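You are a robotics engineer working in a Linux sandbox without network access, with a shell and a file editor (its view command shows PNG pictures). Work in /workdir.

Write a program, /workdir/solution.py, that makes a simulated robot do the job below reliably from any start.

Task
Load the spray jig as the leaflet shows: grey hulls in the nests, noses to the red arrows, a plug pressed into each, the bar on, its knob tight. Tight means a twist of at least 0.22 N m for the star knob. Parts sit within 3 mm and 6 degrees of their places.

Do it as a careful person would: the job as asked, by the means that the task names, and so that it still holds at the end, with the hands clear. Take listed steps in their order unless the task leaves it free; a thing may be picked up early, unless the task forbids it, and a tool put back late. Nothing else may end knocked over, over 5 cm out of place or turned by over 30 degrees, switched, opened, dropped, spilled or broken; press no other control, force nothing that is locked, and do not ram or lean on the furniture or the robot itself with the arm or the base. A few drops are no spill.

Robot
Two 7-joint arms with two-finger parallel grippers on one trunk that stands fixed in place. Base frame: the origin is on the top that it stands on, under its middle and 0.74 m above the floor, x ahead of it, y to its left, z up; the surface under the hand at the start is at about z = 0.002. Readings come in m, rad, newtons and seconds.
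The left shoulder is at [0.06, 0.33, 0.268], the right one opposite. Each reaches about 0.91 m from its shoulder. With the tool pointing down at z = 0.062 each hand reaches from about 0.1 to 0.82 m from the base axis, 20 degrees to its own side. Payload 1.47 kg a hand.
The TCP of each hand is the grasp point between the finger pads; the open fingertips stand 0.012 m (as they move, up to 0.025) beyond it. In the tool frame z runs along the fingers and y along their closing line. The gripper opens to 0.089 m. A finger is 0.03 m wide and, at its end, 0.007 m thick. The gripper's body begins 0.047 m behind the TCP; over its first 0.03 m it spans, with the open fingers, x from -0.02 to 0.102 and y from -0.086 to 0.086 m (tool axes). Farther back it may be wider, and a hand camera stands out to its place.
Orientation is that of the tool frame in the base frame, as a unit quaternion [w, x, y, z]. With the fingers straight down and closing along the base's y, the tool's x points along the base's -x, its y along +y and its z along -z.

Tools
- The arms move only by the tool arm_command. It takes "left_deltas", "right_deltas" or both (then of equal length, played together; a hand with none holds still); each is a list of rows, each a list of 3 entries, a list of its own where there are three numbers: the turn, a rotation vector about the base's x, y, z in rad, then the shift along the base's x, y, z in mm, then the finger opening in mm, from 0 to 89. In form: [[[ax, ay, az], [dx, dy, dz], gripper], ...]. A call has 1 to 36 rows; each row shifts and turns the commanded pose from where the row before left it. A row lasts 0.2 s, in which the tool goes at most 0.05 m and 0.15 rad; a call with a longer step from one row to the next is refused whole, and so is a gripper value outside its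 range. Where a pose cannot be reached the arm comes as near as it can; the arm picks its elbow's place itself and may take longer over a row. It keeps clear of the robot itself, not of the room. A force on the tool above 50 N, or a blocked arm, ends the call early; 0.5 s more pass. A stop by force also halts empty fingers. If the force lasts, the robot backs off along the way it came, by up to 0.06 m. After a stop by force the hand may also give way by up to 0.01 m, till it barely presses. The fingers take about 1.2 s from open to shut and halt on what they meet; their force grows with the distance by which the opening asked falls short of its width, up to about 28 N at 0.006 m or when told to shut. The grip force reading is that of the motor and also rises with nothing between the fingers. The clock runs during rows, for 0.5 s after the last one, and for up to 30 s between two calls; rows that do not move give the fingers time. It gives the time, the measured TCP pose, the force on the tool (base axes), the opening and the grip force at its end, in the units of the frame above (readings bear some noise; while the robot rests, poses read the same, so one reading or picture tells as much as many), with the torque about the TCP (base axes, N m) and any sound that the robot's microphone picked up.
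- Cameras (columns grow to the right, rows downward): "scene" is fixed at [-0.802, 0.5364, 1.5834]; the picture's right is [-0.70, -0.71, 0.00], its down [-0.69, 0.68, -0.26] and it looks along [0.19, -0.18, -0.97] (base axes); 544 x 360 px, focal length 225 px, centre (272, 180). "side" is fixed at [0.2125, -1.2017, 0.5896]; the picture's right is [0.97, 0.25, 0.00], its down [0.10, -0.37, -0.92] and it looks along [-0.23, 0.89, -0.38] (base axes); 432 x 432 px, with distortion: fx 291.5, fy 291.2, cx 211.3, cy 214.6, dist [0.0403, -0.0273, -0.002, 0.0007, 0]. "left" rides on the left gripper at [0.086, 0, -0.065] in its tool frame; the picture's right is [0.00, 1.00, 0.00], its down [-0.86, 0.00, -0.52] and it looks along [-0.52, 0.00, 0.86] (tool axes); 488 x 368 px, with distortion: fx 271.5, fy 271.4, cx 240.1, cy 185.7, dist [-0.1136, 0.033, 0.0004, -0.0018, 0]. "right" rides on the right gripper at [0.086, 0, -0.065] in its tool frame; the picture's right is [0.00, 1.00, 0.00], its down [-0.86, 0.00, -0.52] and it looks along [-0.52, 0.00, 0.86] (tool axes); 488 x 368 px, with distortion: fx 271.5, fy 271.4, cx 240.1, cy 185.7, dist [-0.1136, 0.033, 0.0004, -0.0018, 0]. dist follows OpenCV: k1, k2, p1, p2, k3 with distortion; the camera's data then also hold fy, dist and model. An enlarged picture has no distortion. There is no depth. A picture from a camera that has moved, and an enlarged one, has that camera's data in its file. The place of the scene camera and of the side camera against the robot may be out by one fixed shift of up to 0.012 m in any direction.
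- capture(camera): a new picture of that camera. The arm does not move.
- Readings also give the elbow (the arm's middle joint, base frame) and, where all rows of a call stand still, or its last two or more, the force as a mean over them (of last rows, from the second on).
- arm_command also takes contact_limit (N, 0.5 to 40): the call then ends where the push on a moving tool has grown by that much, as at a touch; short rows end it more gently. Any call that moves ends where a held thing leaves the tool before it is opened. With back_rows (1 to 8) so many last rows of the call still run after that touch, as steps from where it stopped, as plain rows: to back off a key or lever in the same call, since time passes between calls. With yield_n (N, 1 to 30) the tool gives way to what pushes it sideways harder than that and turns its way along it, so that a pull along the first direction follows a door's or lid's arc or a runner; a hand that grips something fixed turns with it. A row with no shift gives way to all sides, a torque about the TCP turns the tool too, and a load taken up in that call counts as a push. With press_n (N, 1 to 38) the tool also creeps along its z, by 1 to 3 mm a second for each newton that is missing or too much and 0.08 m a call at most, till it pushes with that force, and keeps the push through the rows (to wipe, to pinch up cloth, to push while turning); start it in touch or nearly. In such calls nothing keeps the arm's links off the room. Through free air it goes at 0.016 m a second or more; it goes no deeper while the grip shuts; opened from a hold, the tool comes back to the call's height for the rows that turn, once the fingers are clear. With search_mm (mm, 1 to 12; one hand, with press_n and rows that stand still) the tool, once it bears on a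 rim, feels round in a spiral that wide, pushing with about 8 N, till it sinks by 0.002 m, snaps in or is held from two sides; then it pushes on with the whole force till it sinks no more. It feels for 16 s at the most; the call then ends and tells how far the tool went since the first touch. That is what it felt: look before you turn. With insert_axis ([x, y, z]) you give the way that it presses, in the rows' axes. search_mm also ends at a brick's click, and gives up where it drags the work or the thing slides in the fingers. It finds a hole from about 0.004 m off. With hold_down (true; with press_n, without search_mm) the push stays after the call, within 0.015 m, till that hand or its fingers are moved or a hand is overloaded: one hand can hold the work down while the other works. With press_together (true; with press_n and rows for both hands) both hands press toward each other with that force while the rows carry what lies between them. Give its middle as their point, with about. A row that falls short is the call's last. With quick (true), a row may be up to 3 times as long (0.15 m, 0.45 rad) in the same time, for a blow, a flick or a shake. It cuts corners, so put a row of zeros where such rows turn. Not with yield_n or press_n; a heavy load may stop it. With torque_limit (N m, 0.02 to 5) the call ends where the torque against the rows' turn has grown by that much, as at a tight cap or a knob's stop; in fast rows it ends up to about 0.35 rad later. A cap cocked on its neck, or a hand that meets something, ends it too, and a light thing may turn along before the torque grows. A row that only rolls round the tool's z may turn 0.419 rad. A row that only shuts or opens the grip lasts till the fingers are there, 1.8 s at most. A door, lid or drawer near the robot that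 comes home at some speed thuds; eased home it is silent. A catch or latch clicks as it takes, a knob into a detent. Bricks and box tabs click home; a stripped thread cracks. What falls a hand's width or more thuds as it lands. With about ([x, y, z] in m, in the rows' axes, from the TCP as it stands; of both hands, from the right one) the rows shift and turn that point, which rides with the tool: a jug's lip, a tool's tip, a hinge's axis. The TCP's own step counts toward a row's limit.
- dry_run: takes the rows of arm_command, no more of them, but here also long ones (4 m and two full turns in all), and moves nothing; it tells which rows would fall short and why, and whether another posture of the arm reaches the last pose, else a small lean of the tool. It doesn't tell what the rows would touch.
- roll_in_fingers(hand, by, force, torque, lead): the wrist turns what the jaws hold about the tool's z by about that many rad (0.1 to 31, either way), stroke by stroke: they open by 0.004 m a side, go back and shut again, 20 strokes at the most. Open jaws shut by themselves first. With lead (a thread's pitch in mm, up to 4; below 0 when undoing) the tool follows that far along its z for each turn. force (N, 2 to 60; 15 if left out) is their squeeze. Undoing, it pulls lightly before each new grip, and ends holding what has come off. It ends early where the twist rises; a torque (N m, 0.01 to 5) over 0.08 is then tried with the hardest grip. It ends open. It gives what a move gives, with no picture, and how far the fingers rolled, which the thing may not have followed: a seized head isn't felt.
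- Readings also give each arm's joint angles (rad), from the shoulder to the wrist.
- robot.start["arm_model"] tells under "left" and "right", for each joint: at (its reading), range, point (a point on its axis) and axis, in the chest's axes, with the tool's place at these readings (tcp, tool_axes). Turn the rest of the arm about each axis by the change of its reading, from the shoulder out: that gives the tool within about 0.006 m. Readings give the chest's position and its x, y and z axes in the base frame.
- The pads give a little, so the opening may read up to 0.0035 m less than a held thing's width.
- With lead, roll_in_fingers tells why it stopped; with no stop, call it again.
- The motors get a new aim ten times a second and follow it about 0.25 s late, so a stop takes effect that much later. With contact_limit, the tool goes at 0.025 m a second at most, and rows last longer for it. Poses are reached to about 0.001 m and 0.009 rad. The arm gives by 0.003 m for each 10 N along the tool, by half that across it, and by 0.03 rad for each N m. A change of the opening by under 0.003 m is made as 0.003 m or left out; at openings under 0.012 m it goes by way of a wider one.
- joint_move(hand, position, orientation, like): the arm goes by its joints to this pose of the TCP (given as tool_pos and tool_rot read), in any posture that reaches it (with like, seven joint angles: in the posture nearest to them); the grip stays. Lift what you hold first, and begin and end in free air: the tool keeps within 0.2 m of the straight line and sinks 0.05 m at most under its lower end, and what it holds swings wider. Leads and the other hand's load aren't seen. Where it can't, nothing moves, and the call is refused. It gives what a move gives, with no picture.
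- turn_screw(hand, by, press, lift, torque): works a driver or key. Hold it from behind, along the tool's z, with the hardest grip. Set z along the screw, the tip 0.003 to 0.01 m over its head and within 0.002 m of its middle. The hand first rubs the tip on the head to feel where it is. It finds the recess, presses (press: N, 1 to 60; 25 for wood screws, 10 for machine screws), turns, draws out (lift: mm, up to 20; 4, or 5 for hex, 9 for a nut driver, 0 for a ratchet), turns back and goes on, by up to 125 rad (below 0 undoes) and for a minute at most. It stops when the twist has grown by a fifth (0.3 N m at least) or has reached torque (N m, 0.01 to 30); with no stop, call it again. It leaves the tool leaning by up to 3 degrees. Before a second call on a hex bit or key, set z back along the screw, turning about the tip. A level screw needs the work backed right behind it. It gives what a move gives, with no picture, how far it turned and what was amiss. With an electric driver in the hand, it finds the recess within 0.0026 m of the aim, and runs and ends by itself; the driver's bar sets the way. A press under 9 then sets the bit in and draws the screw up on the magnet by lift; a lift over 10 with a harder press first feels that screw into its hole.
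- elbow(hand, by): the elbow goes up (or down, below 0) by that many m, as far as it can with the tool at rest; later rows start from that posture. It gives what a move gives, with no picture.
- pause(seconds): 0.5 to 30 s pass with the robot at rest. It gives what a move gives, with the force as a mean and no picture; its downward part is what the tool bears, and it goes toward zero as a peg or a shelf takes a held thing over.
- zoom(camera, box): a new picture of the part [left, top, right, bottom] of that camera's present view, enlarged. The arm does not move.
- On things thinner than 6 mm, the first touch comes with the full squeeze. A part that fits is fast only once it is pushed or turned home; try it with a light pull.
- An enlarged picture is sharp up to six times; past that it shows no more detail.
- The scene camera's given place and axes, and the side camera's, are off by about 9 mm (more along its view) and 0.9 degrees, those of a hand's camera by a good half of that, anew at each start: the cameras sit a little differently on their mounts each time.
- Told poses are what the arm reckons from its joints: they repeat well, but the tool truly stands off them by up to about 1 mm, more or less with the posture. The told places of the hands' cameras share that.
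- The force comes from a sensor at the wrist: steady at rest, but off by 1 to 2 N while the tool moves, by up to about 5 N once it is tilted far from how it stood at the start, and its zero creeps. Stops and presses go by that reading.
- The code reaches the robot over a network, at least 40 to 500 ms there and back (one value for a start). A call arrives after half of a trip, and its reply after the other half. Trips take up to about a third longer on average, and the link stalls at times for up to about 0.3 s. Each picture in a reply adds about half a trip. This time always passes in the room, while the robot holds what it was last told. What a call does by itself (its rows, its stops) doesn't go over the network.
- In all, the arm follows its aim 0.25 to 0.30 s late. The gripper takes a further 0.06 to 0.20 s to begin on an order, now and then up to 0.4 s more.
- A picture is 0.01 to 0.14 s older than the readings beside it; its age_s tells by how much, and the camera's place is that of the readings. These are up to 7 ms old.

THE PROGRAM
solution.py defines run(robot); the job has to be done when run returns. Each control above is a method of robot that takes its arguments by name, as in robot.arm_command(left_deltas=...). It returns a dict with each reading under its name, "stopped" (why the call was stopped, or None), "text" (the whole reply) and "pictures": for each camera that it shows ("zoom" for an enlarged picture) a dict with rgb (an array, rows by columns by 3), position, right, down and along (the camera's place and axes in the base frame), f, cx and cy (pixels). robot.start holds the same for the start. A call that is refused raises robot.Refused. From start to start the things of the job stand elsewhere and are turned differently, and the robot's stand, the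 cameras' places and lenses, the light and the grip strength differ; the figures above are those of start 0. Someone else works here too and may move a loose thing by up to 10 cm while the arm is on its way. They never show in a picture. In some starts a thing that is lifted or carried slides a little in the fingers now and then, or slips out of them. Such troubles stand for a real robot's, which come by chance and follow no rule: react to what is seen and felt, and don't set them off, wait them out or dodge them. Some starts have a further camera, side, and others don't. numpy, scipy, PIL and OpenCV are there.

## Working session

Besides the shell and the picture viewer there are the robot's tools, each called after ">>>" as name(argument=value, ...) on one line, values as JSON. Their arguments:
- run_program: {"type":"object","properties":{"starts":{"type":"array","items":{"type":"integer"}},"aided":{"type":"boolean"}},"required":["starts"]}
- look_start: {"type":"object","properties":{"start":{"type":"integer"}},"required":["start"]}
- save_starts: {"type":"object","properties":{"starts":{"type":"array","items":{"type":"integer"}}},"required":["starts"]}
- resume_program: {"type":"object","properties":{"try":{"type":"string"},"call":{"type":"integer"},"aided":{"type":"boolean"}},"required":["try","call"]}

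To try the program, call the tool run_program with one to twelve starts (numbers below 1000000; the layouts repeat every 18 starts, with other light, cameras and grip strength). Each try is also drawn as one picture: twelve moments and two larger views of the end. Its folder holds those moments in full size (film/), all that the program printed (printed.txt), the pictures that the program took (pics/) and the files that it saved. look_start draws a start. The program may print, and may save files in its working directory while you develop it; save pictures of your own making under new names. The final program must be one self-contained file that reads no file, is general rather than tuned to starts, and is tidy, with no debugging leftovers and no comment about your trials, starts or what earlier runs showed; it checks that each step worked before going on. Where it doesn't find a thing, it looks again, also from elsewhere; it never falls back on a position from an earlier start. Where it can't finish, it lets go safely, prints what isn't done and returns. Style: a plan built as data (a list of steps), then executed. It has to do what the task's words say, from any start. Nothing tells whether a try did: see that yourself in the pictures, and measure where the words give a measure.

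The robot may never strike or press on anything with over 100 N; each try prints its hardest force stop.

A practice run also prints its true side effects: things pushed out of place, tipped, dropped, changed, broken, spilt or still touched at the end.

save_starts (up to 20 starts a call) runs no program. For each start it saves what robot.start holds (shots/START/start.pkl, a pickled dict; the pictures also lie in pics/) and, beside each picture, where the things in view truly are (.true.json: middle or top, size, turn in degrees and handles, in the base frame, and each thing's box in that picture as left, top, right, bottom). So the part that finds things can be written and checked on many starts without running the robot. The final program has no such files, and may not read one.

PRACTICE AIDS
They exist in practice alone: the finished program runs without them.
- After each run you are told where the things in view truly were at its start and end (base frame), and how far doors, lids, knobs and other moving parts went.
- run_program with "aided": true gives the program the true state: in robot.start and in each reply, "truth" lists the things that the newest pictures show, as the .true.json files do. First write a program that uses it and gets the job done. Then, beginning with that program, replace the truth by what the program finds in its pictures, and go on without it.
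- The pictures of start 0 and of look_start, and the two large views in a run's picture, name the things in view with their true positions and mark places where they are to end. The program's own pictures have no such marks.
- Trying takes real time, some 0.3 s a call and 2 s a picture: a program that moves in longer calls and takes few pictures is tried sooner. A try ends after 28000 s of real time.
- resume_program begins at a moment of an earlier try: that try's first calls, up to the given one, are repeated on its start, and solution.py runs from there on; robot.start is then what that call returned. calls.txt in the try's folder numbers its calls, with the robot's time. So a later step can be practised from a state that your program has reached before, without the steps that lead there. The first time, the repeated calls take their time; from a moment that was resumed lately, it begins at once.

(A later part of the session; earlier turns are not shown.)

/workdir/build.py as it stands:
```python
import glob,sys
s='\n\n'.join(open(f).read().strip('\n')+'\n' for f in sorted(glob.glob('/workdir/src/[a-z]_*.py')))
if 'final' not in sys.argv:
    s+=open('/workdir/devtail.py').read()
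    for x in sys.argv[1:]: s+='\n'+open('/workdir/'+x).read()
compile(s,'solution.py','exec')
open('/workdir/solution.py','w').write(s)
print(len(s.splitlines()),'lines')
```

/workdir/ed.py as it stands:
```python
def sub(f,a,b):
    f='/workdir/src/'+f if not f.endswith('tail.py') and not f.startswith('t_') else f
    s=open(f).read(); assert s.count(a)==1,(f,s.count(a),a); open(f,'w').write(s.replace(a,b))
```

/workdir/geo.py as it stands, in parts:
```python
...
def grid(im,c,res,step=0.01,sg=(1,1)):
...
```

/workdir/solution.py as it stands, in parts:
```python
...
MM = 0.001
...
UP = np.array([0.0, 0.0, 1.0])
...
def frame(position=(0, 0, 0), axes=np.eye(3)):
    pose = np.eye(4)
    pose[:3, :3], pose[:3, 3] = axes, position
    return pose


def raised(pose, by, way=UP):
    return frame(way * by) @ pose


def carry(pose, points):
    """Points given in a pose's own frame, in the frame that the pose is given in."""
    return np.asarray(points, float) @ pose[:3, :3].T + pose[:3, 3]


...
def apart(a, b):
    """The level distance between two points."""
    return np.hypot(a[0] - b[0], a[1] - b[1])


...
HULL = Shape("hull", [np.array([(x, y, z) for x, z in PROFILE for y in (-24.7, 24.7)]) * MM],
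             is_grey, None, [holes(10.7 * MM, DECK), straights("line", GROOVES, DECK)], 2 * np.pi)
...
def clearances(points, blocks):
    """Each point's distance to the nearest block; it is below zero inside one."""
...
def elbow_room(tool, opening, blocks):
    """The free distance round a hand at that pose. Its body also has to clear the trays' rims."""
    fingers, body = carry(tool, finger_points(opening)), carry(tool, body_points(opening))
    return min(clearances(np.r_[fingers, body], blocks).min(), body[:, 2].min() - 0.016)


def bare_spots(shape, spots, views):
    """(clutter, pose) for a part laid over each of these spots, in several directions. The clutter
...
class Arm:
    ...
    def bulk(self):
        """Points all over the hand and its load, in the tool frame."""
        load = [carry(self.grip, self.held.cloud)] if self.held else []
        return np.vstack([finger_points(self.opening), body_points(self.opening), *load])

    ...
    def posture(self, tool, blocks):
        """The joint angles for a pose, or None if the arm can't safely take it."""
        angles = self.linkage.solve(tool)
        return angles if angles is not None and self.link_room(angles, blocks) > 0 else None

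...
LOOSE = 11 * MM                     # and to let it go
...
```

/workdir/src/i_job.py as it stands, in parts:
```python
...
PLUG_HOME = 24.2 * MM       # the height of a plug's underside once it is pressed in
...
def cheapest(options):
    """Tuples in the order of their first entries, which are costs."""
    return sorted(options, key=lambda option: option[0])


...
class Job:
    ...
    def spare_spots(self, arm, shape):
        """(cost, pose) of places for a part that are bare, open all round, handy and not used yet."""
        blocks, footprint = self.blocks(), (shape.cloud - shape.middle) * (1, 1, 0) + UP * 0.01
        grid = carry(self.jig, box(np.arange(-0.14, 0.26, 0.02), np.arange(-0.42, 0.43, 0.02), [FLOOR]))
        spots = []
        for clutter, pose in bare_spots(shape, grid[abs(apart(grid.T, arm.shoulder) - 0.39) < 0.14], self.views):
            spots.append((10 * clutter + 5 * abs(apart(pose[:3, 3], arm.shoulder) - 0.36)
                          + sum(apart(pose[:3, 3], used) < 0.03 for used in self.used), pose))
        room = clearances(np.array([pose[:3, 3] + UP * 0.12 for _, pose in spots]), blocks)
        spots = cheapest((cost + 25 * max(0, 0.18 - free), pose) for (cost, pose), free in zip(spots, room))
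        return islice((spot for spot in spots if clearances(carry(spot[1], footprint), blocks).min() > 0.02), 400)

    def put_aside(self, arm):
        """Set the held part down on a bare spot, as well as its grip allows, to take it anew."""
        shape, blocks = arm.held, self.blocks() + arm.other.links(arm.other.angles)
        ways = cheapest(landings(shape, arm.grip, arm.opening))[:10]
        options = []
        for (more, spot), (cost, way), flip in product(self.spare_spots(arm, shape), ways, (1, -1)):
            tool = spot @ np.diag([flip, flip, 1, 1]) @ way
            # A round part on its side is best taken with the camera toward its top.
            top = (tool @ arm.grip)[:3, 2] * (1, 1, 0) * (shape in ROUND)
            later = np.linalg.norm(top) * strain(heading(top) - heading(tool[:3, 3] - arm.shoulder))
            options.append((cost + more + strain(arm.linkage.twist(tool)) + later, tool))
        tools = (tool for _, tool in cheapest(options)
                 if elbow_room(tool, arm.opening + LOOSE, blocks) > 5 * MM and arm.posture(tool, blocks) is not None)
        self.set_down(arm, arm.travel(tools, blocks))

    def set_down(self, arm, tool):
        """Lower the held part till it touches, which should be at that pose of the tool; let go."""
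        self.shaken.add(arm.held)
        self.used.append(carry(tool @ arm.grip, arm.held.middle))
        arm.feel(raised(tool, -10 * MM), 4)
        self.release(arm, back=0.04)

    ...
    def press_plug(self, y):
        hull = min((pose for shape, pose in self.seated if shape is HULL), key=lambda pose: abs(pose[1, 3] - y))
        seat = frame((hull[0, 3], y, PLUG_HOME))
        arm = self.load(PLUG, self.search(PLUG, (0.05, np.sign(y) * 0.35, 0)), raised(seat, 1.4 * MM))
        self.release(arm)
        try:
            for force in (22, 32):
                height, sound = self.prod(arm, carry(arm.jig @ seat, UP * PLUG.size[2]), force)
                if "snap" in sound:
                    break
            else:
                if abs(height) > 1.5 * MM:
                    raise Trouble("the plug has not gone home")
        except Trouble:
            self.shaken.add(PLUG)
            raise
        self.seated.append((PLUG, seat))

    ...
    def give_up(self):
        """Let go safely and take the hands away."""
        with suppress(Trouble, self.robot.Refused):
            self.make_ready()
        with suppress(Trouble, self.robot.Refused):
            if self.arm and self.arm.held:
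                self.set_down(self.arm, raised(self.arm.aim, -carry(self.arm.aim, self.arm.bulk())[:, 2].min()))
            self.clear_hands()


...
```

```bash
cd /workdir && cat src/e_find.py src/e_tumbled.py src/f_room.py
```

```text
# ---------------------------------------------------------------- finding things in a picture

def spot_arrows(view):
    """The middles of the small red triangles on the level of the jig's plate."""
    points, rgb, known = view.plan(PLATE)
    redness = rgb @ np.float32(CHANNELS["red"])
    for rows, columns in patches(is_red(rgb) & known, 90, 330):
        top, left = max(rows.min() - 4, 0), max(columns.min() - 4, 0)
        window = np.s_[top:rows.max() + 5, left:columns.max() + 5]
        if known[window].all():
            low, high = np.percentile(redness[window], (20, 95))
            weight = np.clip((redness[window] - low) / (high - low) - 0.25, 0, 0.5)
            yield np.tensordot(weight, points[window], 2) / weight.sum()


def spot_jig(view):
    """The jig's pose and its four arrows as the view has them, or None."""
    arrows = np.array(list(spot_arrows(view)))
    for a, b in permutations(arrows, 2):
        pose = frame(axes=turn(z=heading(b - a) - np.pi / 2))
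        pose[:3, 3] = (a + b) / 2 - carry(pose, ARROWS).mean(axis=0)
        gaps = np.linalg.norm(carry(pose, ARROWS)[:, None] - arrows, axis=2)
        if gaps.min(axis=1).max() < 8 * MM:
            beyond = view.sample(view.rgb, carry(pose, ARROWS + (0.03, 0, 0))[None])
            behind = view.sample(view.rgb, carry(pose, ARROWS - (0.03, 0, 0))[None])
            if is_green(beyond).sum() > is_green(behind).sum():
                return pose, arrows[gaps.argmin(axis=1)]
    return None


def hull_at(view, hole):
    """The pose of a hull with its hole there: so turned that no colour shows within it and the grooves
    on its deck show best."""
    poses = [frame(hole, turn(z=yaw * DEG)) for yaw in np.arange(0, 360, 1.5)]

    def read(image, points):
        return view.sample(image, np.array([carry(pose, points) for pose in poses]))

    grooves = HULL.marks[1]
    side, groove, other = (read(view.channels["light"], grooves.points + shift * grooves.across)
                           for shift in (-2 * MM, 0, 2 * MM))
    depth = np.clip(np.minimum(side, other) - groove, -5, 10) * (read(view.free, grooves.points) > 0.99)
    top = box(np.linspace(-0.052, 0.042, 20), np.linspace(-0.022, 0.022, 8), [0.018])
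    outside = ~is_plain(read(view.rgb, top)) & (read(view.free, top) > 0.99)
    return poses[np.argmax(depth.mean(axis=1) - 40 * outside.mean(axis=1))]


def spot_hulls(view):
    """A hull is a dark hole amid grey."""
    points, rgb, known = view.plan(FLOOR + DECK)
    light = rgb @ np.float32(CHANNELS["light"])
    dark = light < 0.5 * cv2.morphologyEx(light, cv2.MORPH_CLOSE, np.ones((25, 25)))
    dark = cv2.morphologyEx(np.uint8(dark & known), cv2.MORPH_OPEN, disc(11))
    for patch in patches(dark, 200, 520):
        hole = points[patch].mean(axis=0) - (0, 0, DECK)
        rim = hole + ring(0.015, DECK)[None]
        colours = view.sample(view.rgb, rim)
        if np.mean(is_blue(colours) | is_green(colours) | ~view.shows(rim)) < 0.15:
            yield [hull_at(view, hole)]


def spot_plugs(view):
    points, rgb, known = view.plan(FLOOR + 0.012)
    for patch in patches(is_red(rgb) & known, 330, 1500):
        yield [frame(points[patch].mean(axis=0) - (0, 0, 0.012))]


def spot_bars(view):
    """The bar is a long blue strip; of its ends, only one need be in view."""
    points, rgb, known = view.plan(FLOOR + 0.008, span=0.45)
    blue = np.uint8(is_blue(rgb) & known)
    wide = cv2.morphologyEx(blue, cv2.MORPH_OPEN, np.ones((41, 41)))
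    wide = cv2.dilate(wide, np.ones((31, 31))) | cv2.dilate(np.uint8(~known), np.ones((9, 9)))
    for patch in patches(blue > wide, 2500, 16000):
        strip = points[patch] - (0, 0, 0.008)
        middle = strip.mean(axis=0)
        along = np.linalg.svd(strip - middle, full_matrices=False)[2][0]
        low, high = np.percentile((strip - middle) @ along, (0.3, 99.7))
        if high - low > 0.15 and len(strip) * MM ** 2 > 0.014 * (high - low):
            yield [frame(middle + shift * along, turn(z=heading(along)))
                   for shift in (low + 0.18, high - 0.18)]


def spot_knobs(view):
    points, rgb, known = view.plan(FLOOR + 0.014)
    dark = cv2.morphologyEx(np.uint8((blackness(rgb) > 0.75) & known), cv2.MORPH_CLOSE, disc(5))
    for patch in patches(cv2.morphologyEx(dark, cv2.MORPH_OPEN, disc(25)), 600, 2600):
        middle = points[patch].mean(axis=0) - (0, 0, 0.014)
        yield [frame(middle, turn(z=yaw * DEG)) for yaw in (0, 20, 40)]


SPOTTERS = {HULL: spot_hulls, PLUG: spot_plugs, BAR: spot_bars, KNOB: spot_knobs}


def lying(shape):
    """The slack for fitting a part that stands on the bench."""
    return 5 * MM, 5 * MM, 2 * MM, 0, 0, 0.1 * bool(shape.period)


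def confirms(view, shape, pose):
    """Whether a view from nearby shows a part upright at that pose, a hull with its nose that way."""
    least = 0.45 if shape is KNOB else 0.6      # the knob's model lacks the hollows between its lobes
    return agreement(shape, pose, view) > least and (
        shape is not HULL or angle_between(pose, hull_at(view, pose[:3, 3])) < 10 * DEG)


def sight(shape, view):
    """The poses of all parts of that shape which a view shows standing upright."""
    for guesses in SPOTTERS[shape](view):
        poses = [fit(shape, guess, [view], lying(shape)) for guess in guesses]
        scores = [agreement(shape, pose, view) for pose in poses]
        if max(scores) > 0.5:
            yield poses[np.argmax(scores)]
# ---------------------------------------------------------------- parts that lie anyhow

def evidence(shape, view, others):
    """An image that is 1 where a view has a part's colour and -1 where not. It is 0 where the
    fingers hide the room, and where one of the others, each (pose, solids), gives that colour."""
    rgb = cv2.GaussianBlur(view.rgb, (0, 0), 0.7)
    mat = rgb[is_green(rgb), 1]
    exposure = max(1, np.median(mat) / MAT) if len(mat) > 2000 else 1
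    image = (2 * shape.tint(rgb / exposure) - 1) * view.free
    for other in others:
        image[(cv2.dilate(view.cover(*other), disc(5)) > 0) & (image > 0)] = 0
    return np.float32(image)


def is_crisp(view, mask):
    """Tells a grey thing from a soft shadow."""
    fine, coarse = (cv2.GaussianBlur(view.channels["light"], (0, 0), blur) for blur in (1, 3))
    return mask.any() and np.median((abs(fine - coarse) / (coarse + 10))[mask > 0]) > 0.015


def spot_blobs(shape, view, image):
    """(clearness, rough pose) wherever such an image has a patch of about the part's size."""
    points, _, _ = view.plan(FLOOR + 0.015, 2 * MM)
    plan = view.sample(image, points)
    length, width, height = shape.size
    steps = np.arange(-length / 2 - 0.02, length / 2 + 0.021, 2 * MM)
    yaws = np.arange(0, np.pi, 0.012 / length) if length > 2 * width else [0]
    scores = []
    for yaw in yaws:
        x, y, _ = abs(box(steps, steps, [0])[:, [1, 0, 2]] @ turn(z=yaw)).T
        core = (x < 0.42 * length) & (y < 0.35 * (width + height) / 2)
        around = (x < length / 2 + 0.016) & (y < width / 2 + 0.016) & (y > width / 2 + 0.006)
        kernel = (core / core.sum() - 0.5 * around / around.sum()).reshape(len(steps), -1)
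        scores.append(cv2.filter2D(plan, -1, kernel, borderType=cv2.BORDER_CONSTANT))
    best = np.max(scores, axis=0)
    while best.max() > (1.15 if shape is BAR else 0.9):
        peak = np.unravel_index(best.argmax(), best.shape)
        yaw = yaws[np.argmax([score[peak] for score in scores])]
        pose = frame(points[peak], turn(z=yaw)) @ frame(-shape.middle)
        if shape is not HULL or is_crisp(view, view.cover(pose, shape.solids)):
            yield best.max(), pose
        x, y, _ = np.moveaxis(abs((points - points[peak]) @ turn(z=yaw)), -1, 0)
        best[(x < 0.7 * length) & (y < 0.5 * width + 0.008)] = 0


def tally(shape, pose, views, images):
    """The sum of the evidence within a part's silhouettes, and their area."""
    masks = [view.cover(pose, shape.solids) for view in views]
    areas = [cv2.countNonZero(mask) for mask in masks]
    return np.dot([cv2.mean(*pair)[0] for pair in zip(images, masks)], areas), sum(areas)


def spill(shape, pose, views, images):
    """The mean evidence in a band round a part's silhouettes; -1 if it stands out clearly."""
    masks = [view.cover(pose, shape.solids) for view in views]
    bands = [cv2.dilate(mask, disc(17)) > cv2.dilate(mask, disc(7)) for mask in masks]
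    around = np.concatenate([image[band] for image, band in zip(images, bands)])
    return around.sum() / max(np.count_nonzero(around), 1)


def climb(shape, pose, score, freedoms):
    """Shift a part, and with six freedoms turn it too, for as long as that raises a score."""
    levers = np.r_[1, 1, 1, np.hypot(*(np.roll(shape.size, k) for k in (1, 2))) / 2]
    best = score(pose)
    for step in (4 * MM, 2 * MM, 1 * MM):
        moves = [sign * step * row for row in np.diag(1 / levers)[:freedoms] for sign in (1, -1)]
        moves = [shape.about_middle(turn(*move[3:])) @ frame(move[:3]) for move in moves]
        for _ in range(6):
            start = pose
            for move in moves:
                if (value := score(pose @ move)) > best:
                    best, pose = value, pose @ move
            if pose is start:
                break
    return pose


def resolve(shape, rough, views, images):
    """The pose of a part that the first view shows at a rough one, or None if it is no such part."""
    def score(pose):
        return tally(shape, pose, views, images)[0]

    def edges(pose):
        edged = [view for view in views if faces(pose, view) or not shape.marks]
        return sum(agreement(shape, pose, view) - 0.45 for view in edged) / len(views)

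    def merit(pose):
        return min(score(pose) / area, 1) + edges(pose)

    middle = carry(rough, shape.middle)
    along = [frame(views[0].cast(views[0].project(middle), z)[0] - middle) @ rough
             for z in np.arange(0.008, 0.08, 0.005)]
    pose = climb(shape, max(along, key=score), score, 3)
    area = max(tally(shape, pose, views, images)[1], 1)
    pitches = np.linspace(-1, 1, 5) * np.arcsin(min(0.032 / shape.size[0], 1))
    turns = [turn(z=yaw) @ turn(x=roll * DEG) @ turn(y=pitch) for pitch in pitches
             for roll in range(0, 360, 45) for yaw in ((0, np.pi) if shape is HULL else (0,))]
    poses = [climb(shape, pose @ shape.about_middle(axes), score, 3) for axes in turns]
    poses += [climb(shape, pose, score, 6) for pose in sorted(poses, key=score)[-8:]] + [rough]
    slack = *[3 * MM] * 3, *(6 * MM / shape.size[[1, 0, 0]] * (1, 1, bool(shape.period)))
    for keep in (8, 1):
        poses = [fit(shape, pose, views, slack, pose[:3, :3], 5 * MM) for pose in poses]
        poses = sorted(poses, key=merit)[-keep:]
    best = poses[0]
    if tilt(best) < 15 * DEG:
        level = frame(carry(best, shape.middle), turn(z=heading(best[:3, 0]))) @ frame(-shape.middle)
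        level = fit(shape, level, views, lying(shape))
        best = level if merit(level) > merit(best) - (0.05 if shape.marks else 0.12) else best
    hits, area = tally(shape, best, views, images)
    shown = max(tally(shape, best, views, np.abs(images))[0], 0.6 * area, 1)
    proof = hits / shown + edges(best) - max(0, spill(shape, best, views, images) + 0.3)
    return best if proof > (0.5 if shape.marks else 0.7) else None
# ---------------------------------------------------------------- room to move

# A box in its own frame, grown by a radius all round.
Block = namedtuple("Block", "pose low high radius", defaults=(0,))


def block_of(shape, pose):
    return Block(pose, shape.points.min(axis=0), shape.points.max(axis=0))


def column(pose, height, radius):
    return Block(pose, (0, 0, -radius), (0, 0, height - radius), radius)


def rod(start, end, radius):
    spin = Rotation.align_vectors([end - start], [UP])[0].as_matrix()
    return Block(frame(start, spin), (0, 0, 0), (0, 0, np.linalg.norm(end - start)), radius)


MAST = [Block(frame(), (-0.02, -0.02, 0), (0.02, 0.02, 0.05), 0.03),
        Block(frame(), (-0.1, -0.04, 0.075), (0.082, 0.04, 0.112)),
        column(frame((0, 0, 0.11), turn(y=-14 * DEG)), 0.8, 0.022)]


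def fixtures(jig):
    """The robot's mast, the jig, the slope of the leaflet behind it and what flanks the bench."""
    posts = [column(jig @ frame((0, y, 0)), z + 2 * MM, 7 * MM) for _, y, z in POSTS]
    slope = jig @ frame((LEAFLET, 0, 0), turn(y=-30 * DEG))
    return MAST + posts + [Block(jig, (-0.07, -0.185, 0), (0.065, 0.185, PLATE)),
                           Block(slope, (-0.3, -0.29, 0), (0, 0.29, 0.31)),
                           Block(jig, (-1, -2, -1), (1, WALL, 2)),
                           Block(jig, (-1, BOXES, -1), (1, 2, 0.08))]


def clearances(points, blocks):
    """Each point's distance to the nearest block; it is below zero inside one."""
    least = np.full(len(points), np.inf)
    for pose, low, high, radius in blocks:
        local = (points - pose[:3, 3]) @ pose[:3, :3]
        out = np.maximum(low - local, local - high)
        distance = np.linalg.norm(np.maximum(out, 0), axis=1) + np.minimum(out.max(axis=1), 0)
        least = np.minimum(least, distance - radius)
    return least


def hidden(spot, eye, blocks):
    """Whether a block stands between an eye and a spot."""
    return clearances(np.linspace(spot + 0.025 * unit(eye - spot), eye, 30), blocks).min() < 3 * MM


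def finger_points(opening):
    """Points all over the fingers, in the tool frame."""
    tip, half, span = fingertip(opening), opening / 2, np.linspace
    finger = np.r_[box(span(-PAD_HALF, PAD_HALF, 5), (half, half + 0.007), span(tip - 0.04, tip, 6)),
                   box((-0.009, 0, 0.009), [half + 0.013], span(tip - 0.05, tip - 0.008, 6))]
    return np.r_[finger, finger * (1, -1, 1)]


def body_points(opening):
    """Points all over the gripper's links and body, its camera and the wrist."""
    span, knuckle = np.linspace, opening / 2 + 0.042
    return np.r_[box((-0.012, 0.012), span(-knuckle, knuckle, 11), [-0.048]),
                 box(span(-0.02, 0.102, 9), span(-0.04, 0.04, 6), (-0.047, -0.08)),
                 *(ring(0.045, z, 12) for z in (-0.09, -0.13, -0.17, -0.22))]


def elbow_room(tool, opening, blocks):
    """The free distance round a hand at that pose. Its body also has to clear the trays' rims."""
    fingers, body = carry(tool, finger_points(opening)), carry(tool, body_points(opening))
    return min(clearances(np.r_[fingers, body], blocks).min(), body[:, 2].min() - 0.016)


def bare_spots(shape, spots, views):
    """(clutter, pose) for a part laid over each of these spots, in several directions. The clutter
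    is how much the colour varies there in the newest view that shows it, and how hard the part
    would be to make out: the mat is best, and the trays do for all but the bar."""
    length, width, _ = shape.size / 2 + (0.025, 0.02, 0)
    patch = box(np.linspace(-length, length, int(length / 0.004)), np.linspace(-width, width, 11), [0])
    poses = [frame(spot, turn(z=yaw * DEG)) for spot in spots for yaw in range(0, 180, 30)]
    for view in reversed(views):
        if poses:
            points = np.array([carry(pose, patch) for pose in poses])
            known = view.sample(view.free, points) > 0.99
            shown = known.mean(axis=1) > 0.85
            for pose, colours, seen in compress(zip(poses, view.sample(view.rgb, points), known), shown):
                colours = colours[seen]
                spread = colours.std(axis=0).max() / (colours.mean() + 30)
                hiding = 0.5 * is_plain(colours).mean() + is_blue(colours).mean() * (shape is BAR)
                yield spread + hiding + 0.5 * np.mean(~seen), pose
            poses = list(compress(poses, ~shown))
```

```bash
cd /workdir && cat src/g_arm.py src/h_grasp.py
```

```text
# ---------------------------------------------------------------- the arms

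DOWN = np.diag([-1.0, 1.0, -1.0])
WIDE = 0.089                # the widest opening
GIVE = 0.6 * MM             # how far the arm gives for each newton that it presses down with
TRAVEL = 0.078              # nothing on the bench but the leaflet stands this high


class Dropped(Trouble):
    """The held part has left the fingers."""

    def __init__(self, shape):
        super().__init__(f"the {shape.name} slipped out of the fingers")
        self.shape = shape


def stance(position, yaw, lean=0.0):
    """A pose of the tool. Its camera faces along `yaw`; `lean` tips it toward straight down."""
    return frame(position, turn(z=yaw) @ turn(y=lean) @ DOWN)


def told_pose(picture):
    axes = np.column_stack([picture["right"], picture["down"], picture["along"]])
    return frame(picture["position"], Rotation.from_matrix(axes).as_matrix())


class Linkage:
    """An arm's kinematics, from the model that the robot gives."""

    def __init__(self, start, name):
        model = start["arm_model"][name]
        chest = frame(start["chest position"], np.transpose(start["chest axes"]))
        self.zero, self.limits = np.array(model["at"]), np.array(model["range"])
        self.points = carry(chest, model["point"])
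        self.axes = unit(np.array(model["axis"]) @ chest[:3, :3].T)
        self.tool = chest @ frame(model["tcp"], np.transpose(model["tool_axes"]))
        self.shoulder = self.points[0]
        self.side = np.sign(self.shoulder[1])

    def place(self, angles):
        """The tool's pose, and a point and the axis of each joint."""
        pose, points, axes = np.eye(4), [], []
        for point, axis, change in zip(self.points, self.axes, angles - self.zero):
            points.append(carry(pose, point))
            axes.append(pose[:3, :3] @ axis)
            spin = cv2.Rodrigues(axis * change)[0]
            pose = pose @ frame(point - spin @ point, spin)
        return pose @ self.tool, np.array(points), np.array(axes)

    def twist(self, tool):
        """About how far the last joint is from its middle, where the camera is on the outside."""
        return wrap(heading(tool[:3, 1]) + np.pi / 2 - heading(tool[:3, 3] - self.shoulder))

    def solve(self, tool):
        """The angles for a pose with the elbow straight up, or None if they are out of range."""
        bearing = heading(carry(tool, (0, 0, -0.2)) - self.shoulder)
        angles = np.array([-self.side * bearing, -0.2, 0, 2.3, 0, 1, self.side * self.twist(tool)])
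        for _ in range(25):
            pose, points, axes = self.place(angles)
            spin = cv2.Rodrigues(tool[:3, :3] @ pose[:3, :3].T)[0][:, 0]
            miss = np.r_[(tool - pose)[:3, 3], 0.2 * spin]
            if np.linalg.norm(miss) < 0.3 * MM:
                angles[6] = wrap(angles[6])
                spare = np.minimum(angles - self.limits[:, 0], self.limits[:, 1] - angles)
                return angles if spare.min() > 0.06 else None
            slope = np.c_[np.cross(axes, pose[:3, 3] - points), 0.2 * axes]
            slope[2] = 0
            step = slope @ np.linalg.solve(slope.T @ slope + 1e-4 * np.eye(6), miss)
            angles += step / max(1, 2 * abs(step).max())
        return None


class Arm:
    def __init__(self, robot, name):
        self.robot, self.name = robot, name
        self.linkage = Linkage(robot.start, name)
        self.shoulder, self.side = self.linkage.shoulder, self.linkage.side
        self.other = None           # the robot's other arm
        self.jig = None             # the jig's pose as this arm reckons it
        self.held = None            # the shape in the fingers
        self.grip = None            # its pose in the tool frame
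        self.read(robot.start)
        self.asked = self.opening
        self.aim = self.tool        # the commanded pose, from which the next rows start
        self.mount = np.linalg.inv(self.tool) @ told_pose(robot.start["pictures"][name])
        self.camera = self.mount    # the camera's true pose in the tool frame, once calibrated
        self.gains = CREAM / np.percentile(robot.start["pictures"][name]["rgb"], 90)

    def read(self, reply):
        w, x, y, z = reply[f"{self.name}_tool_rot"]
        self.tool = frame(reply[f"{self.name}_tool_pos"], Rotation.from_quat([x, y, z, w]).as_matrix())
        self.opening = reply[f"{self.name}_gripper_width"]
        self.angles = np.array(reply[f"{self.name}_joint angles"])
        if reply["stopped"]:
            self.aim = self.tool
        if self.held and (self.opening < 6 * MM or "left the tool" in (reply["stopped"] or "")):
            shape, self.held = self.held, None
            self.aim = self.tool
            raise Dropped(shape)
        return reply

    def look(self):
        """Take a picture. It tells the tool's orientation more finely than the readings do."""
        picture = self.robot.capture(camera=self.name)["pictures"][self.name]
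        self.tool = frame(self.tool[:3, 3], told_pose(picture)[:3, :3] @ self.mount[:3, :3].T)
        return View(picture, self.tool, self.opening, self.camera, self.gains)

    # ------------------------------------------------------------ short, straight moves

    def rows(self, goal, step, spin):
        here, rows = self.aim, []
        way = np.linalg.norm((goal - here)[:3, 3])
        count = int(max(way / step, angle_between(here, goal) / spin)) + 1
        for pose in [between(here, goal, (index + 1) / count) for index in range(count)]:
            rotation = Rotation.from_matrix(pose[:3, :3] @ here[:3, :3].T).as_rotvec().round(3)
            shift = ((pose - here)[:3, 3] / MM).round(1)
            here = frame(here[:3, 3] + shift * MM, turn(*rotation) @ here[:3, :3])
            rows.append([rotation.tolist(), shift.tolist(), self.asked / MM])
        return rows

    def rest(self, count):
        return [[[0, 0, 0], [0, 0, 0], self.asked / MM]] * count

    def command(self, rows, **options):
        for first in range(0, len(rows), 36):
            deltas = {f"{self.name}_deltas": rows[first:first + 36]}
            reply = self.read(self.robot.arm_command(**deltas, **options))
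            if reply["stopped"]:
                break
        return reply

    def arrive(self, goal, reply):
        if reply["stopped"] or np.linalg.norm((self.tool - goal)[:3, 3]) > 8 * MM:
            self.aim = self.tool
            raise Trouble(f"the {self.name} arm did not get there ({reply['stopped']})")
        self.aim = between(goal, self.tool, 0.4)            # each reading scatters a little

    def follow(self, goal):
        """Move straight through free air."""
        self.arrive(goal, self.command(self.rows(goal, 0.02, 0.1) + self.rest(2)))

    def feel(self, goal, force, step=4 * MM):
        """Move slowly till the goal is reached or the push has grown by that force."""
        reply = self.command(self.rows(goal, step, 0.05) + self.rest(1), contact_limit=force)
        if not reply["stopped"]:
            self.arrive(goal, reply)

    def sink(self, goal):
        """Go down among things, none of which should be in the way."""
        self.feel(goal, 5, 5 * MM)
        if np.linalg.norm((self.tool - goal)[:3, 3]) > 3 * MM:
            raise Trouble(f"the {self.name} hand met something on its way down")

    def rise(self):
        self.rise_or_fall(self.aloft(self.aim))

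    def push(self, force):
        """Press down with no push to the sides; return the pose reached and the sound it made.
        A pressing arm bends outward, so it lets up along a slant, which drags nothing along."""
        sound = self.command(self.rest(10), press_n=force, yield_n=1).get("heard") or ""
        pressed = self.tool
        slant = UP + 0.47 * toward(heading(pressed[:3, 3] - self.shoulder))
        self.command(self.rows(raised(self.aim, force * GIVE, slant), 3 * MM, 0.1) + self.rest(1))
        self.aim = self.tool
        return pressed, sound

    def roll(self, by, **options):
        """Screw with the fingers; True if the thing was so tight that it did not turn."""
        reply = self.read(self.robot.roll_in_fingers(hand=self.name, by=by, force=15, **options))
        self.asked, self.aim = self.opening, self.tool
        return "twist" in (reply["stopped"] or "") and abs(reply["fingers rolled"]) < 0.3

    def set_fingers(self, opening):
        opening = min(opening, WIDE)
        if opening != self.asked:
            self.asked = opening
            self.command(self.rest(1))

    # ------------------------------------------------------------ long moves, by the joints

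    def bulk(self):
        """Points all over the hand and its load, in the tool frame."""
        load = [carry(self.grip, self.held.cloud)] if self.held else []
        return np.vstack([finger_points(self.opening), body_points(self.opening), *load])

    def links(self, angles):
        """The arm in a posture, as an obstacle for the other."""
        tool, joints, _ = self.linkage.place(angles)
        chain = [joints[1], joints[3], joints[5], carry(tool, (0, 0, -0.04))]
        return [rod(*ends, 0.07) for ends in zip(chain, chain[1:])]

    def aloft(self, tool, height=TRAVEL):
        """That pose, raised if need be so that the hand and its load are above that height."""
        return raised(tool, max(0, height - carry(tool, self.bulk())[:, 2].min()))

    def link_room(self, angles, blocks):
        """The free distance round the elbow, the forearm and the wrist."""
        joints = self.linkage.place(angles)[1]
        forearm = np.linspace(joints[3], joints[4], 6)
        return (clearances(forearm, blocks) - np.linspace(0.11, 0.07, 6)).min()

    def posture(self, tool, blocks):
        """The joint angles for a pose, or None if the arm can't safely take it."""
        angles = self.linkage.solve(tool)
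        return angles if angles is not None and self.link_room(angles, blocks) > 0 else None

    def passes(self, first, last, blocks):
        """Whether the arm stays in free air, or at least gets no nearer to things, on the way."""
        bulk, room = self.bulk(), []
        for angles in np.linspace(first, last, 4 + int(8 * abs(last - first).max())):
            points = carry(self.linkage.place(angles)[0], bulk)
            room.append(min(self.link_room(angles, blocks), points[:, 2].min() - 0.06,
                            clearances(points, blocks).min() - 8 * MM))
        return min(room) >= min(0, room[0] - 1 * MM)

    def routes(self, goal, blocks):
        """The ways to swing over to a goal, each a list of poses with their joint angles."""
        spot = self.shoulder * (1, 1, 0) + (0.27, -0.15 * self.side, 0)
        hub = stance(spot, self.easy_yaw(spot))
        for lift, detour in product((0, 0.02, 0.06, 0.12), ([], [hub])):
            poses = [self.aloft(pose, TRAVEL + lift) for pose in (self.aim, *detour, goal)]
            first = self.angles if poses[0][2, 3] < self.aim[2, 3] + 0.01 else self.linkage.solve(poses[0])
            postures = [first] + [self.posture(pose, blocks) for pose in poses[1:]]
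            if all(angles is not None for angles in postures) and all(
                    self.passes(*leg, blocks) for leg in zip(postures, postures[1:])):
                yield list(zip(poses, postures))

    def travel(self, goals, blocks):
        """Go up and across to the first of these poses that can be reached; return it."""
        blocks = blocks + self.other.links(self.other.angles)
        for goal in goals:
            if self.posture(self.aloft(goal), blocks) is None:
                continue
            for route in islice(self.routes(goal, blocks), 3):
                self.rise_or_fall(route[0][0])
                if all(self.swing(*station) for station in route[1:]):
                    self.rise_or_fall(self.aloft(goal))
                    return goal
        raise Trouble(f"the {self.name} arm can't get there")

    def rise_or_fall(self, goal):
        if abs(goal - self.aim)[2, 3] > 3 * MM:
            self.follow(goal)

    def swing(self, goal, angles):
        """Go to a pose in that posture; False if the robot finds itself in the way."""
        x, y, z, w = Rotation.from_matrix(goal[:3, :3]).as_quat().tolist()
        try:
            reply = self.robot.joint_move(hand=self.name, position=goal[:3, 3].tolist(),
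                                          orientation=[w, x, y, z], like=angles.tolist())
        except self.robot.Refused:
            return False
        self.arrive(goal, self.read(reply))
        return True

    def easy_yaw(self, position):
        """The yaw that has the wrist in the middle of its range."""
        return heading(position - self.shoulder) + np.pi

    def outlook(self, spot, distance, swing, lean):
        """A pose from which the camera sees a spot at that distance, clear of the fingers."""
        tool = stance(spot, self.easy_yaw(spot) + swing, lean)
        return tool @ frame(-self.camera[:3, 3] - distance * turn(y=-23 * DEG) @ UP)
# ---------------------------------------------------------------- how the parts are held and seated

# places: where along its x the part may be taken, best first; height: the middle of its gripped
# sides; width: its size between the fingers; gap: the fingertips' least height over its
# underside when it is seated; lean: the most that the tool may lean then; tips: the slant from
# which it falls back upright.
Hold = namedtuple("Hold", "places height width gap lean tips")
HOLDS = {HULL: Hold((-0.025, 0.025, -0.042), 0.015, 0.0495, 0.007, 35 * DEG, 72 * DEG),
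         PLUG: Hold((0,), 0.013, 0.0256, 0.009, 35 * DEG, 22 * DEG),
         BAR: Hold((0,), 0.008, 0.020, 0.003, 25 * DEG, 48 * DEG),
         KNOB: Hold((0,), 0.014, 0.034, 0.008, 2 * DEG, 22 * DEG)}
ROUND = PLUG, KNOB
LEANS = np.array((0, -12, 12, -22, 22, -32, 32, 45, 55, 65)) * DEG
PLAYS = (16 * MM, 6 * MM)           # how much wider than a part the fingers open to take it
LOOSE = 11 * MM                     # and to let it go
REGRASP = 4                         # the cost of setting a part down to take it anew
Grasp = namedtuple("Grasp", "cost tool width opening back")     # back: the way the hand comes from


def alike(shape, pose):
    """The poses in which a part looks and works as it does in that one."""
    period = shape.period or 30 * DEG
    return [pose @ frame(axes=turn(z=k * period)) for k in range(round(2 * np.pi / period))]


def stray(shape, a, b):
    """How far a part's farthest point moves from one pose to another."""
    return np.linalg.norm(carry(a, shape.points) - carry(b, shape.points), axis=1).max()


def pinches(shape, part):
    """The lines on which the fingers can shut on a part: (cost, middle, direction, width)."""
    hold, thick = HOLDS[shape], shape.size[2]
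    poses = alike(shape, part)
    skews = (0, -20, 20) if shape is KNOB and upright(part) else (0,)       # the fingers square it
    lines = [(abs(skew) / 8, hold.height, pose[:3, :3] @ toward((90 + skew) * DEG), hold.width)
             for pose in poses[:(len(poses) + 1) // 2] for skew in skews]
    level = np.cross(UP, part[:3, 2 if shape in ROUND else 0])
    if not upright(part) and np.linalg.norm(level) > 0.3:
        width = np.ptp(carry(part, shape.points) @ unit(level))
        lines += [(0, hold.height, unit(level), hold.width) if shape in ROUND
                  else (1.5, thick / 2, unit(level), width)]
    if shape not in ROUND:
        lines += [(0, thick / 2, part[:3, 2], thick)]
    for (cost, height, across, width), (rank, x) in product(lines, enumerate(hold.places)):
        for sign in (1, -1) * bool(abs(across[2]) < 0.7):
            yield cost + 0.7 * rank + 3 * abs(across[2]), carry(part, (x, 0, height)), sign * across, width


def pad_spot(width, up, depth):
    """The point between the pads that they cover best, if the fingers may reach only that deep
    below it. It and `up` are in the tool frame."""
    tip = fingertip(width)
    spots = box(np.arange(-14, 15) * MM, [0], tip - np.arange(1.5, 14, 0.5) * MM)
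    lowest = tip * up[2] - PAD_HALF * abs(up[0]) - (width / 2 + 0.012) * abs(up[1])
    cover = (tip - spots[:, 2]) * (PAD_HALF - abs(spots[:, 0])) * (spots @ up - lowest <= depth + 1e-6)
    return spots[cover.argmax()] if cover.any() else None


def grasps(shape, part):
    """The ways to shut the fingers on a part, however it lies."""
    hold, floor = HOLDS[shape], carry(part, shape.points)[:, 2].min()
    for (cost, middle, across, width), lean in product(pinches(shape, part), LEANS):
        back = unit(UP - across * across[2])
        axes = np.column_stack([np.cross(back, across), across, -back]) @ turn(y=lean)
        deepest = hold.height - hold.gap if upright(part) else middle[2] - floor - 2 * MM
        for shallow, short in ((0, 0), (3 if upright(part) else 1, 6 * MM)):
            lift = short * upright(part)
            spot = pad_spot(width, axes[2], deepest + lift - short)
            if spot is None:
                continue
            tool = frame(middle + UP * lift, axes) @ frame(-spot)
            if clearances(carry(tool, body_points(width)), [block_of(shape, part)]).min() < 4 * MM:
                continue
            later = 0 if upright(part) else min(
                (cost for cost, _ in landings(shape, np.linalg.inv(tool) @ part, width)), default=None)
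            for narrow, play in enumerate(PLAYS * (later is not None)):
                yield Grasp(cost + 2 * abs(lean) + shallow + later + narrow, tool, width, width + play, back)


def centred(shape, grip):
    """A grip after the fingers have shut, which centre the part and square it to the pads."""
    across = grip[1, :3] * ((1, 1, 0) if shape in ROUND else np.eye(3)[1 + np.argmax(abs(grip[1, 1:3]))])
    axes = turn(*np.cross(grip[:3, :3] @ unit(across), (0, 1, 0))) @ grip[:3, :3]
    return frame(carry(grip, shape.middle) * (1, 0, 1), axes) @ frame(-shape.middle)


def landings(shape, grip, width):
    """The ways to set a part down over the origin, each (cost, the tool's pose). At best it ends
    upright; else a round part on its side, from where the next grasp can right it."""
    tips, step = HOLDS[shape].tips, 7.5 * DEG
    rests = [(1, 0, tips), (1 if shape is BAR else 3, np.pi, tips)]
    rests += [(2, np.pi / 2, 18 * DEG)] * (shape in ROUND)
    clouds = carry(grip, shape.points), finger_points(width + LOOSE), body_points(width + LOOSE)
    rising = grip[:3, 1 if abs(grip[1, 2]) > 0.7 else 2]
    level = np.arctan2(rising[0], -rising[2]) % step
    for lean, side in product(level + step * np.arange(-7, 12), np.array((0, -35, 35, -45, 45)) * DEG):
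        axes = cv2.Rodrigues(np.array([side, 0, 0]))[0] @ cv2.Rodrigues(np.array([0, lean, 0]))[0] @ DOWN
        part, fingers, body = ((cloud @ axes[2]).min() for cloud in clouds)
        floor = min(part, fingers)
        slant = np.arccos(np.clip(axes[2] @ grip[:3, 2], -1, 1))
        if shape is BAR and abs(axes[2] @ grip[:3, 0]) > 0.04:
            continue
        for regrasps, rest, tolerance in rests:
            miss = abs(slant - rest) / tolerance
            if miss < 1 and part - floor < 8 * MM and body - floor > 18 * MM:
                x, y, _ = axes @ carry(grip, shape.middle)
                cost = REGRASP * regrasps + 3 * miss + 0.3 * abs(lean) + abs(side) + 100 * (part - floor)
                yield cost, frame((-x, -y, -floor), axes)


def nudges(*moves):
    """Small changes of a pose, given as (x in mm, y in mm, turn in degrees)."""
    return [frame((x * MM, y * MM, 0), turn(z=yaw * DEG)) for x, y, yaw in moves]


def rosette(*radii):
    return nudges(*((*point[:2], 0) for index, radius in enumerate(radii)
                    for point in ring(radius, 0, 6 + 4 * index)))


# free: the height over its seat at which a part still touches nothing; stages: for each ledge on
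# which it may catch, the height under which it is past it, and the nudges to try.
Seating = namedtuple("Seating", "free stages")
SEATINGS = {
    HULL: Seating(8 * MM, [(2.4 * MM, nudges((-1.5, 0, 0), (1.5, 0, 0), (0, 1.5, 0), (0, -1.5, 0),
                                              (0, 0, 1), (0, 0, -1)) + rosette(2.8))]),
    PLUG: Seating(10 * MM, [(3 * MM, rosette(2))]),
    BAR: Seating(26 * MM, [(18.5 * MM, rosette(1.2, 2.4)),
                           (4 * MM, nudges((0, 0, 0.35), (0, 0, -0.35), (0, 0, 0.7), (0, 0, -0.7),
                                           (0.6, 0, 0), (-0.6, 0, 0), (0, 0, 1.1), (0, 0, -1.1)))]),
    KNOB: Seating(7 * MM, [(3 * MM, rosette(1.5))])}
```

```bash
cd /workdir && cp -r src old/src_v8_before_tidy && python3 - <<'E'
from ed import sub
sub('i_job.py','''        spots = []
        for clutter, pose in bare_spots(shape, grid[abs(apart(grid.T, arm.shoulder) - 0.39) < 0.14], self.views):
            spots.append((10 * clutter + 5 * abs(apart(pose[:3, 3], arm.shoulder) - 0.36)
                          + sum(apart(pose[:3, 3], used) < 0.03 for used in self.used), pose))
        room = clearances(np.array([pose[:3, 3] + UP * 0.12 for _, pose in spots]), blocks)
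        spots = cheapest((cost + 25 * max(0, 0.18 - free), pose) for (cost, pose), free in zip(spots, room))
        return islice((spot for spot in spots if clearances(carry(spot[1], footprint), blocks).min() > 0.02), 400)
''','''        handy = grid[abs(apart(grid.T, arm.shoulder) - 0.39) < 0.14]
        spots = [(10 * clutter + 5 * abs(apart(pose[:3, 3], arm.shoulder) - 0.36)
                  + sum(apart(pose[:3, 3], used) < 0.03 for used in self.used), pose)
                 for clutter, pose in bare_spots(shape, handy, self.views)]
        room = clearances(np.reshape([pose[:3, 3] + UP * 0.12 for _, pose in spots], (-1, 3)), blocks)
        spots = cheapest((cost + 25 * max(0, 0.18 - free), pose) for (cost, pose), free in zip(spots, room))
        spots = (spot for spot in spots if clearances(carry(spot[1], footprint), blocks).min() > 0.02)
        return islice(spots, 400)
''')
sub('i_job.py','''        tools = (tool for _, tool in cheapest(options)
                 if elbow_room(tool, arm.opening + LOOSE, blocks) > 5 * MM and arm.posture(tool, blocks) is not None)
''','''        tools = (tool for _, tool in cheapest(options)
                 if elbow_room(tool, arm.opening + LOOSE, blocks) > 5 * MM
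                 and arm.posture(tool, blocks) is not None)
''')
sub('i_job.py','''        hull = min((pose for shape, pose in self.seated if shape is HULL), key=lambda pose: abs(pose[1, 3] - y))
        seat = frame((hull[0, 3], y, PLUG_HOME))
''','''        hulls = [pose for shape, pose in self.seated if shape is HULL]
        hull = min(hulls, key=lambda pose: abs(pose[1, 3] - y))
        seat = frame((hull[0, 3], y, PLUG_HOME))
''')
sub('i_job.py','''            if self.arm and self.arm.held:
                self.set_down(self.arm, raised(self.arm.aim, -carry(self.arm.aim, self.arm.bulk())[:, 2].min()))
''','''            if (arm := self.arm) and arm.held:
                self.set_down(arm, raised(arm.aim, -carry(arm.aim, arm.bulk())[:, 2].min()))
''')
E
awk 'length>110 {print FILENAME": "FNR": "$0}' src/*.py; python3 build.py final; cp solution.py old/final_v8.py; tail -20 solution.py; grep -n "open(\|truth\|pickle" solution.py; cat S; echo; cat R
```

```text
1702 lines


Step = namedtuple("Step", "goal action arguments")
PLAN = ([Step(f"jig located with the {name} camera", Job.learn_jig, (name,)) for name in ("right", "left")]
        + [Step(f"hull in nest {n + 1}", Job.nest_hull, (NESTS[n],)) for n in (1, 0, 2, 3)]
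        + [Step(f"plug in hull {n + 1}", Job.press_plug, (NESTS[n],)) for n in (2, 3, 1, 0)]
        + [Step(f"hull {n + 1} centred", Job.centre_hull, (NESTS[n],)) for n in range(4)]
        + [Step("bar on its posts", Job.lay_bar, ()),
           Step("knob tight", Job.screw_knob, ()),
           Step("hands clear", Job.clear_hands, ())])


def run(robot):
    job = Job(robot)
    for index, step in enumerate(PLAN):
        if not job.achieve(step):
            job.give_up()
            print("Not done:", "; ".join(step.goal for step in PLAN[index:]))
            return
        print("Done:", step.goal)
#!/bin/bash
# summary of a run
for d in runs/$1_*; do echo "== $d $(tail -1 $d/dev.txt)"; grep -v "^ " $d/dev.txt | grep -v "^$" | grep -v "^[dD]one" | cut -c1-150; grep -c SLID $d/dev.txt | sed 's/^/   SLID /' | grep -v " 0"; done

#!/bin/bash
# recoveries of a run
for d in runs/$1*; do echo "== $d $(tail -1 $d/dev.txt | cut -c5-)"; grep -E "^(DROP|Not done|CRASH)|^[a-z].*: |RESOLVE|SETDOWN" $d/dev.txt | grep -v "^Done" | python3 -c "
import sys,re
out=[]
for l in sys.stdin:
    l=l.strip()
    if l.startswith('RESOLVE'):
        if 'None' in l.split('|')[0]: out.append('None'); continue
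        m=re.search(r'tilt (\d+) \| true \[(.*?)\] yaw \S+ tilt (\S+) err \[(.*?)\]',l)
        if not m: out.append('R?'); continue
        e=max(abs(float(x)) for x in m[4].split()[:2])
        if m[1]!='0' or m[3]!='0' or e>3: out.append(f'R{m[1]}/{m[3]}'+(f' e{e:.0f}' if e>3 else ''))
    elif l.startswith('SETDOWN'): out.append('set'+re.search(r'tilt (\d+)',l)[1]+'@'+','.join(str(round(float(x)/10)) for x in re.search(r'\[(.*?)\]',l)[1].split()[:2]))
    elif l.startswith('DROP'): out.append('\n  '+' '.join(l.split()[:3]))
    elif 'taken anew' in l: pass
    else: out.append('<'+l.split(': ',1)[-1].replace('the ','')[:38]+'>' if not l.startswith('Not') else l)
print(' '.join(out)[:${N:-900}])
"; done
```

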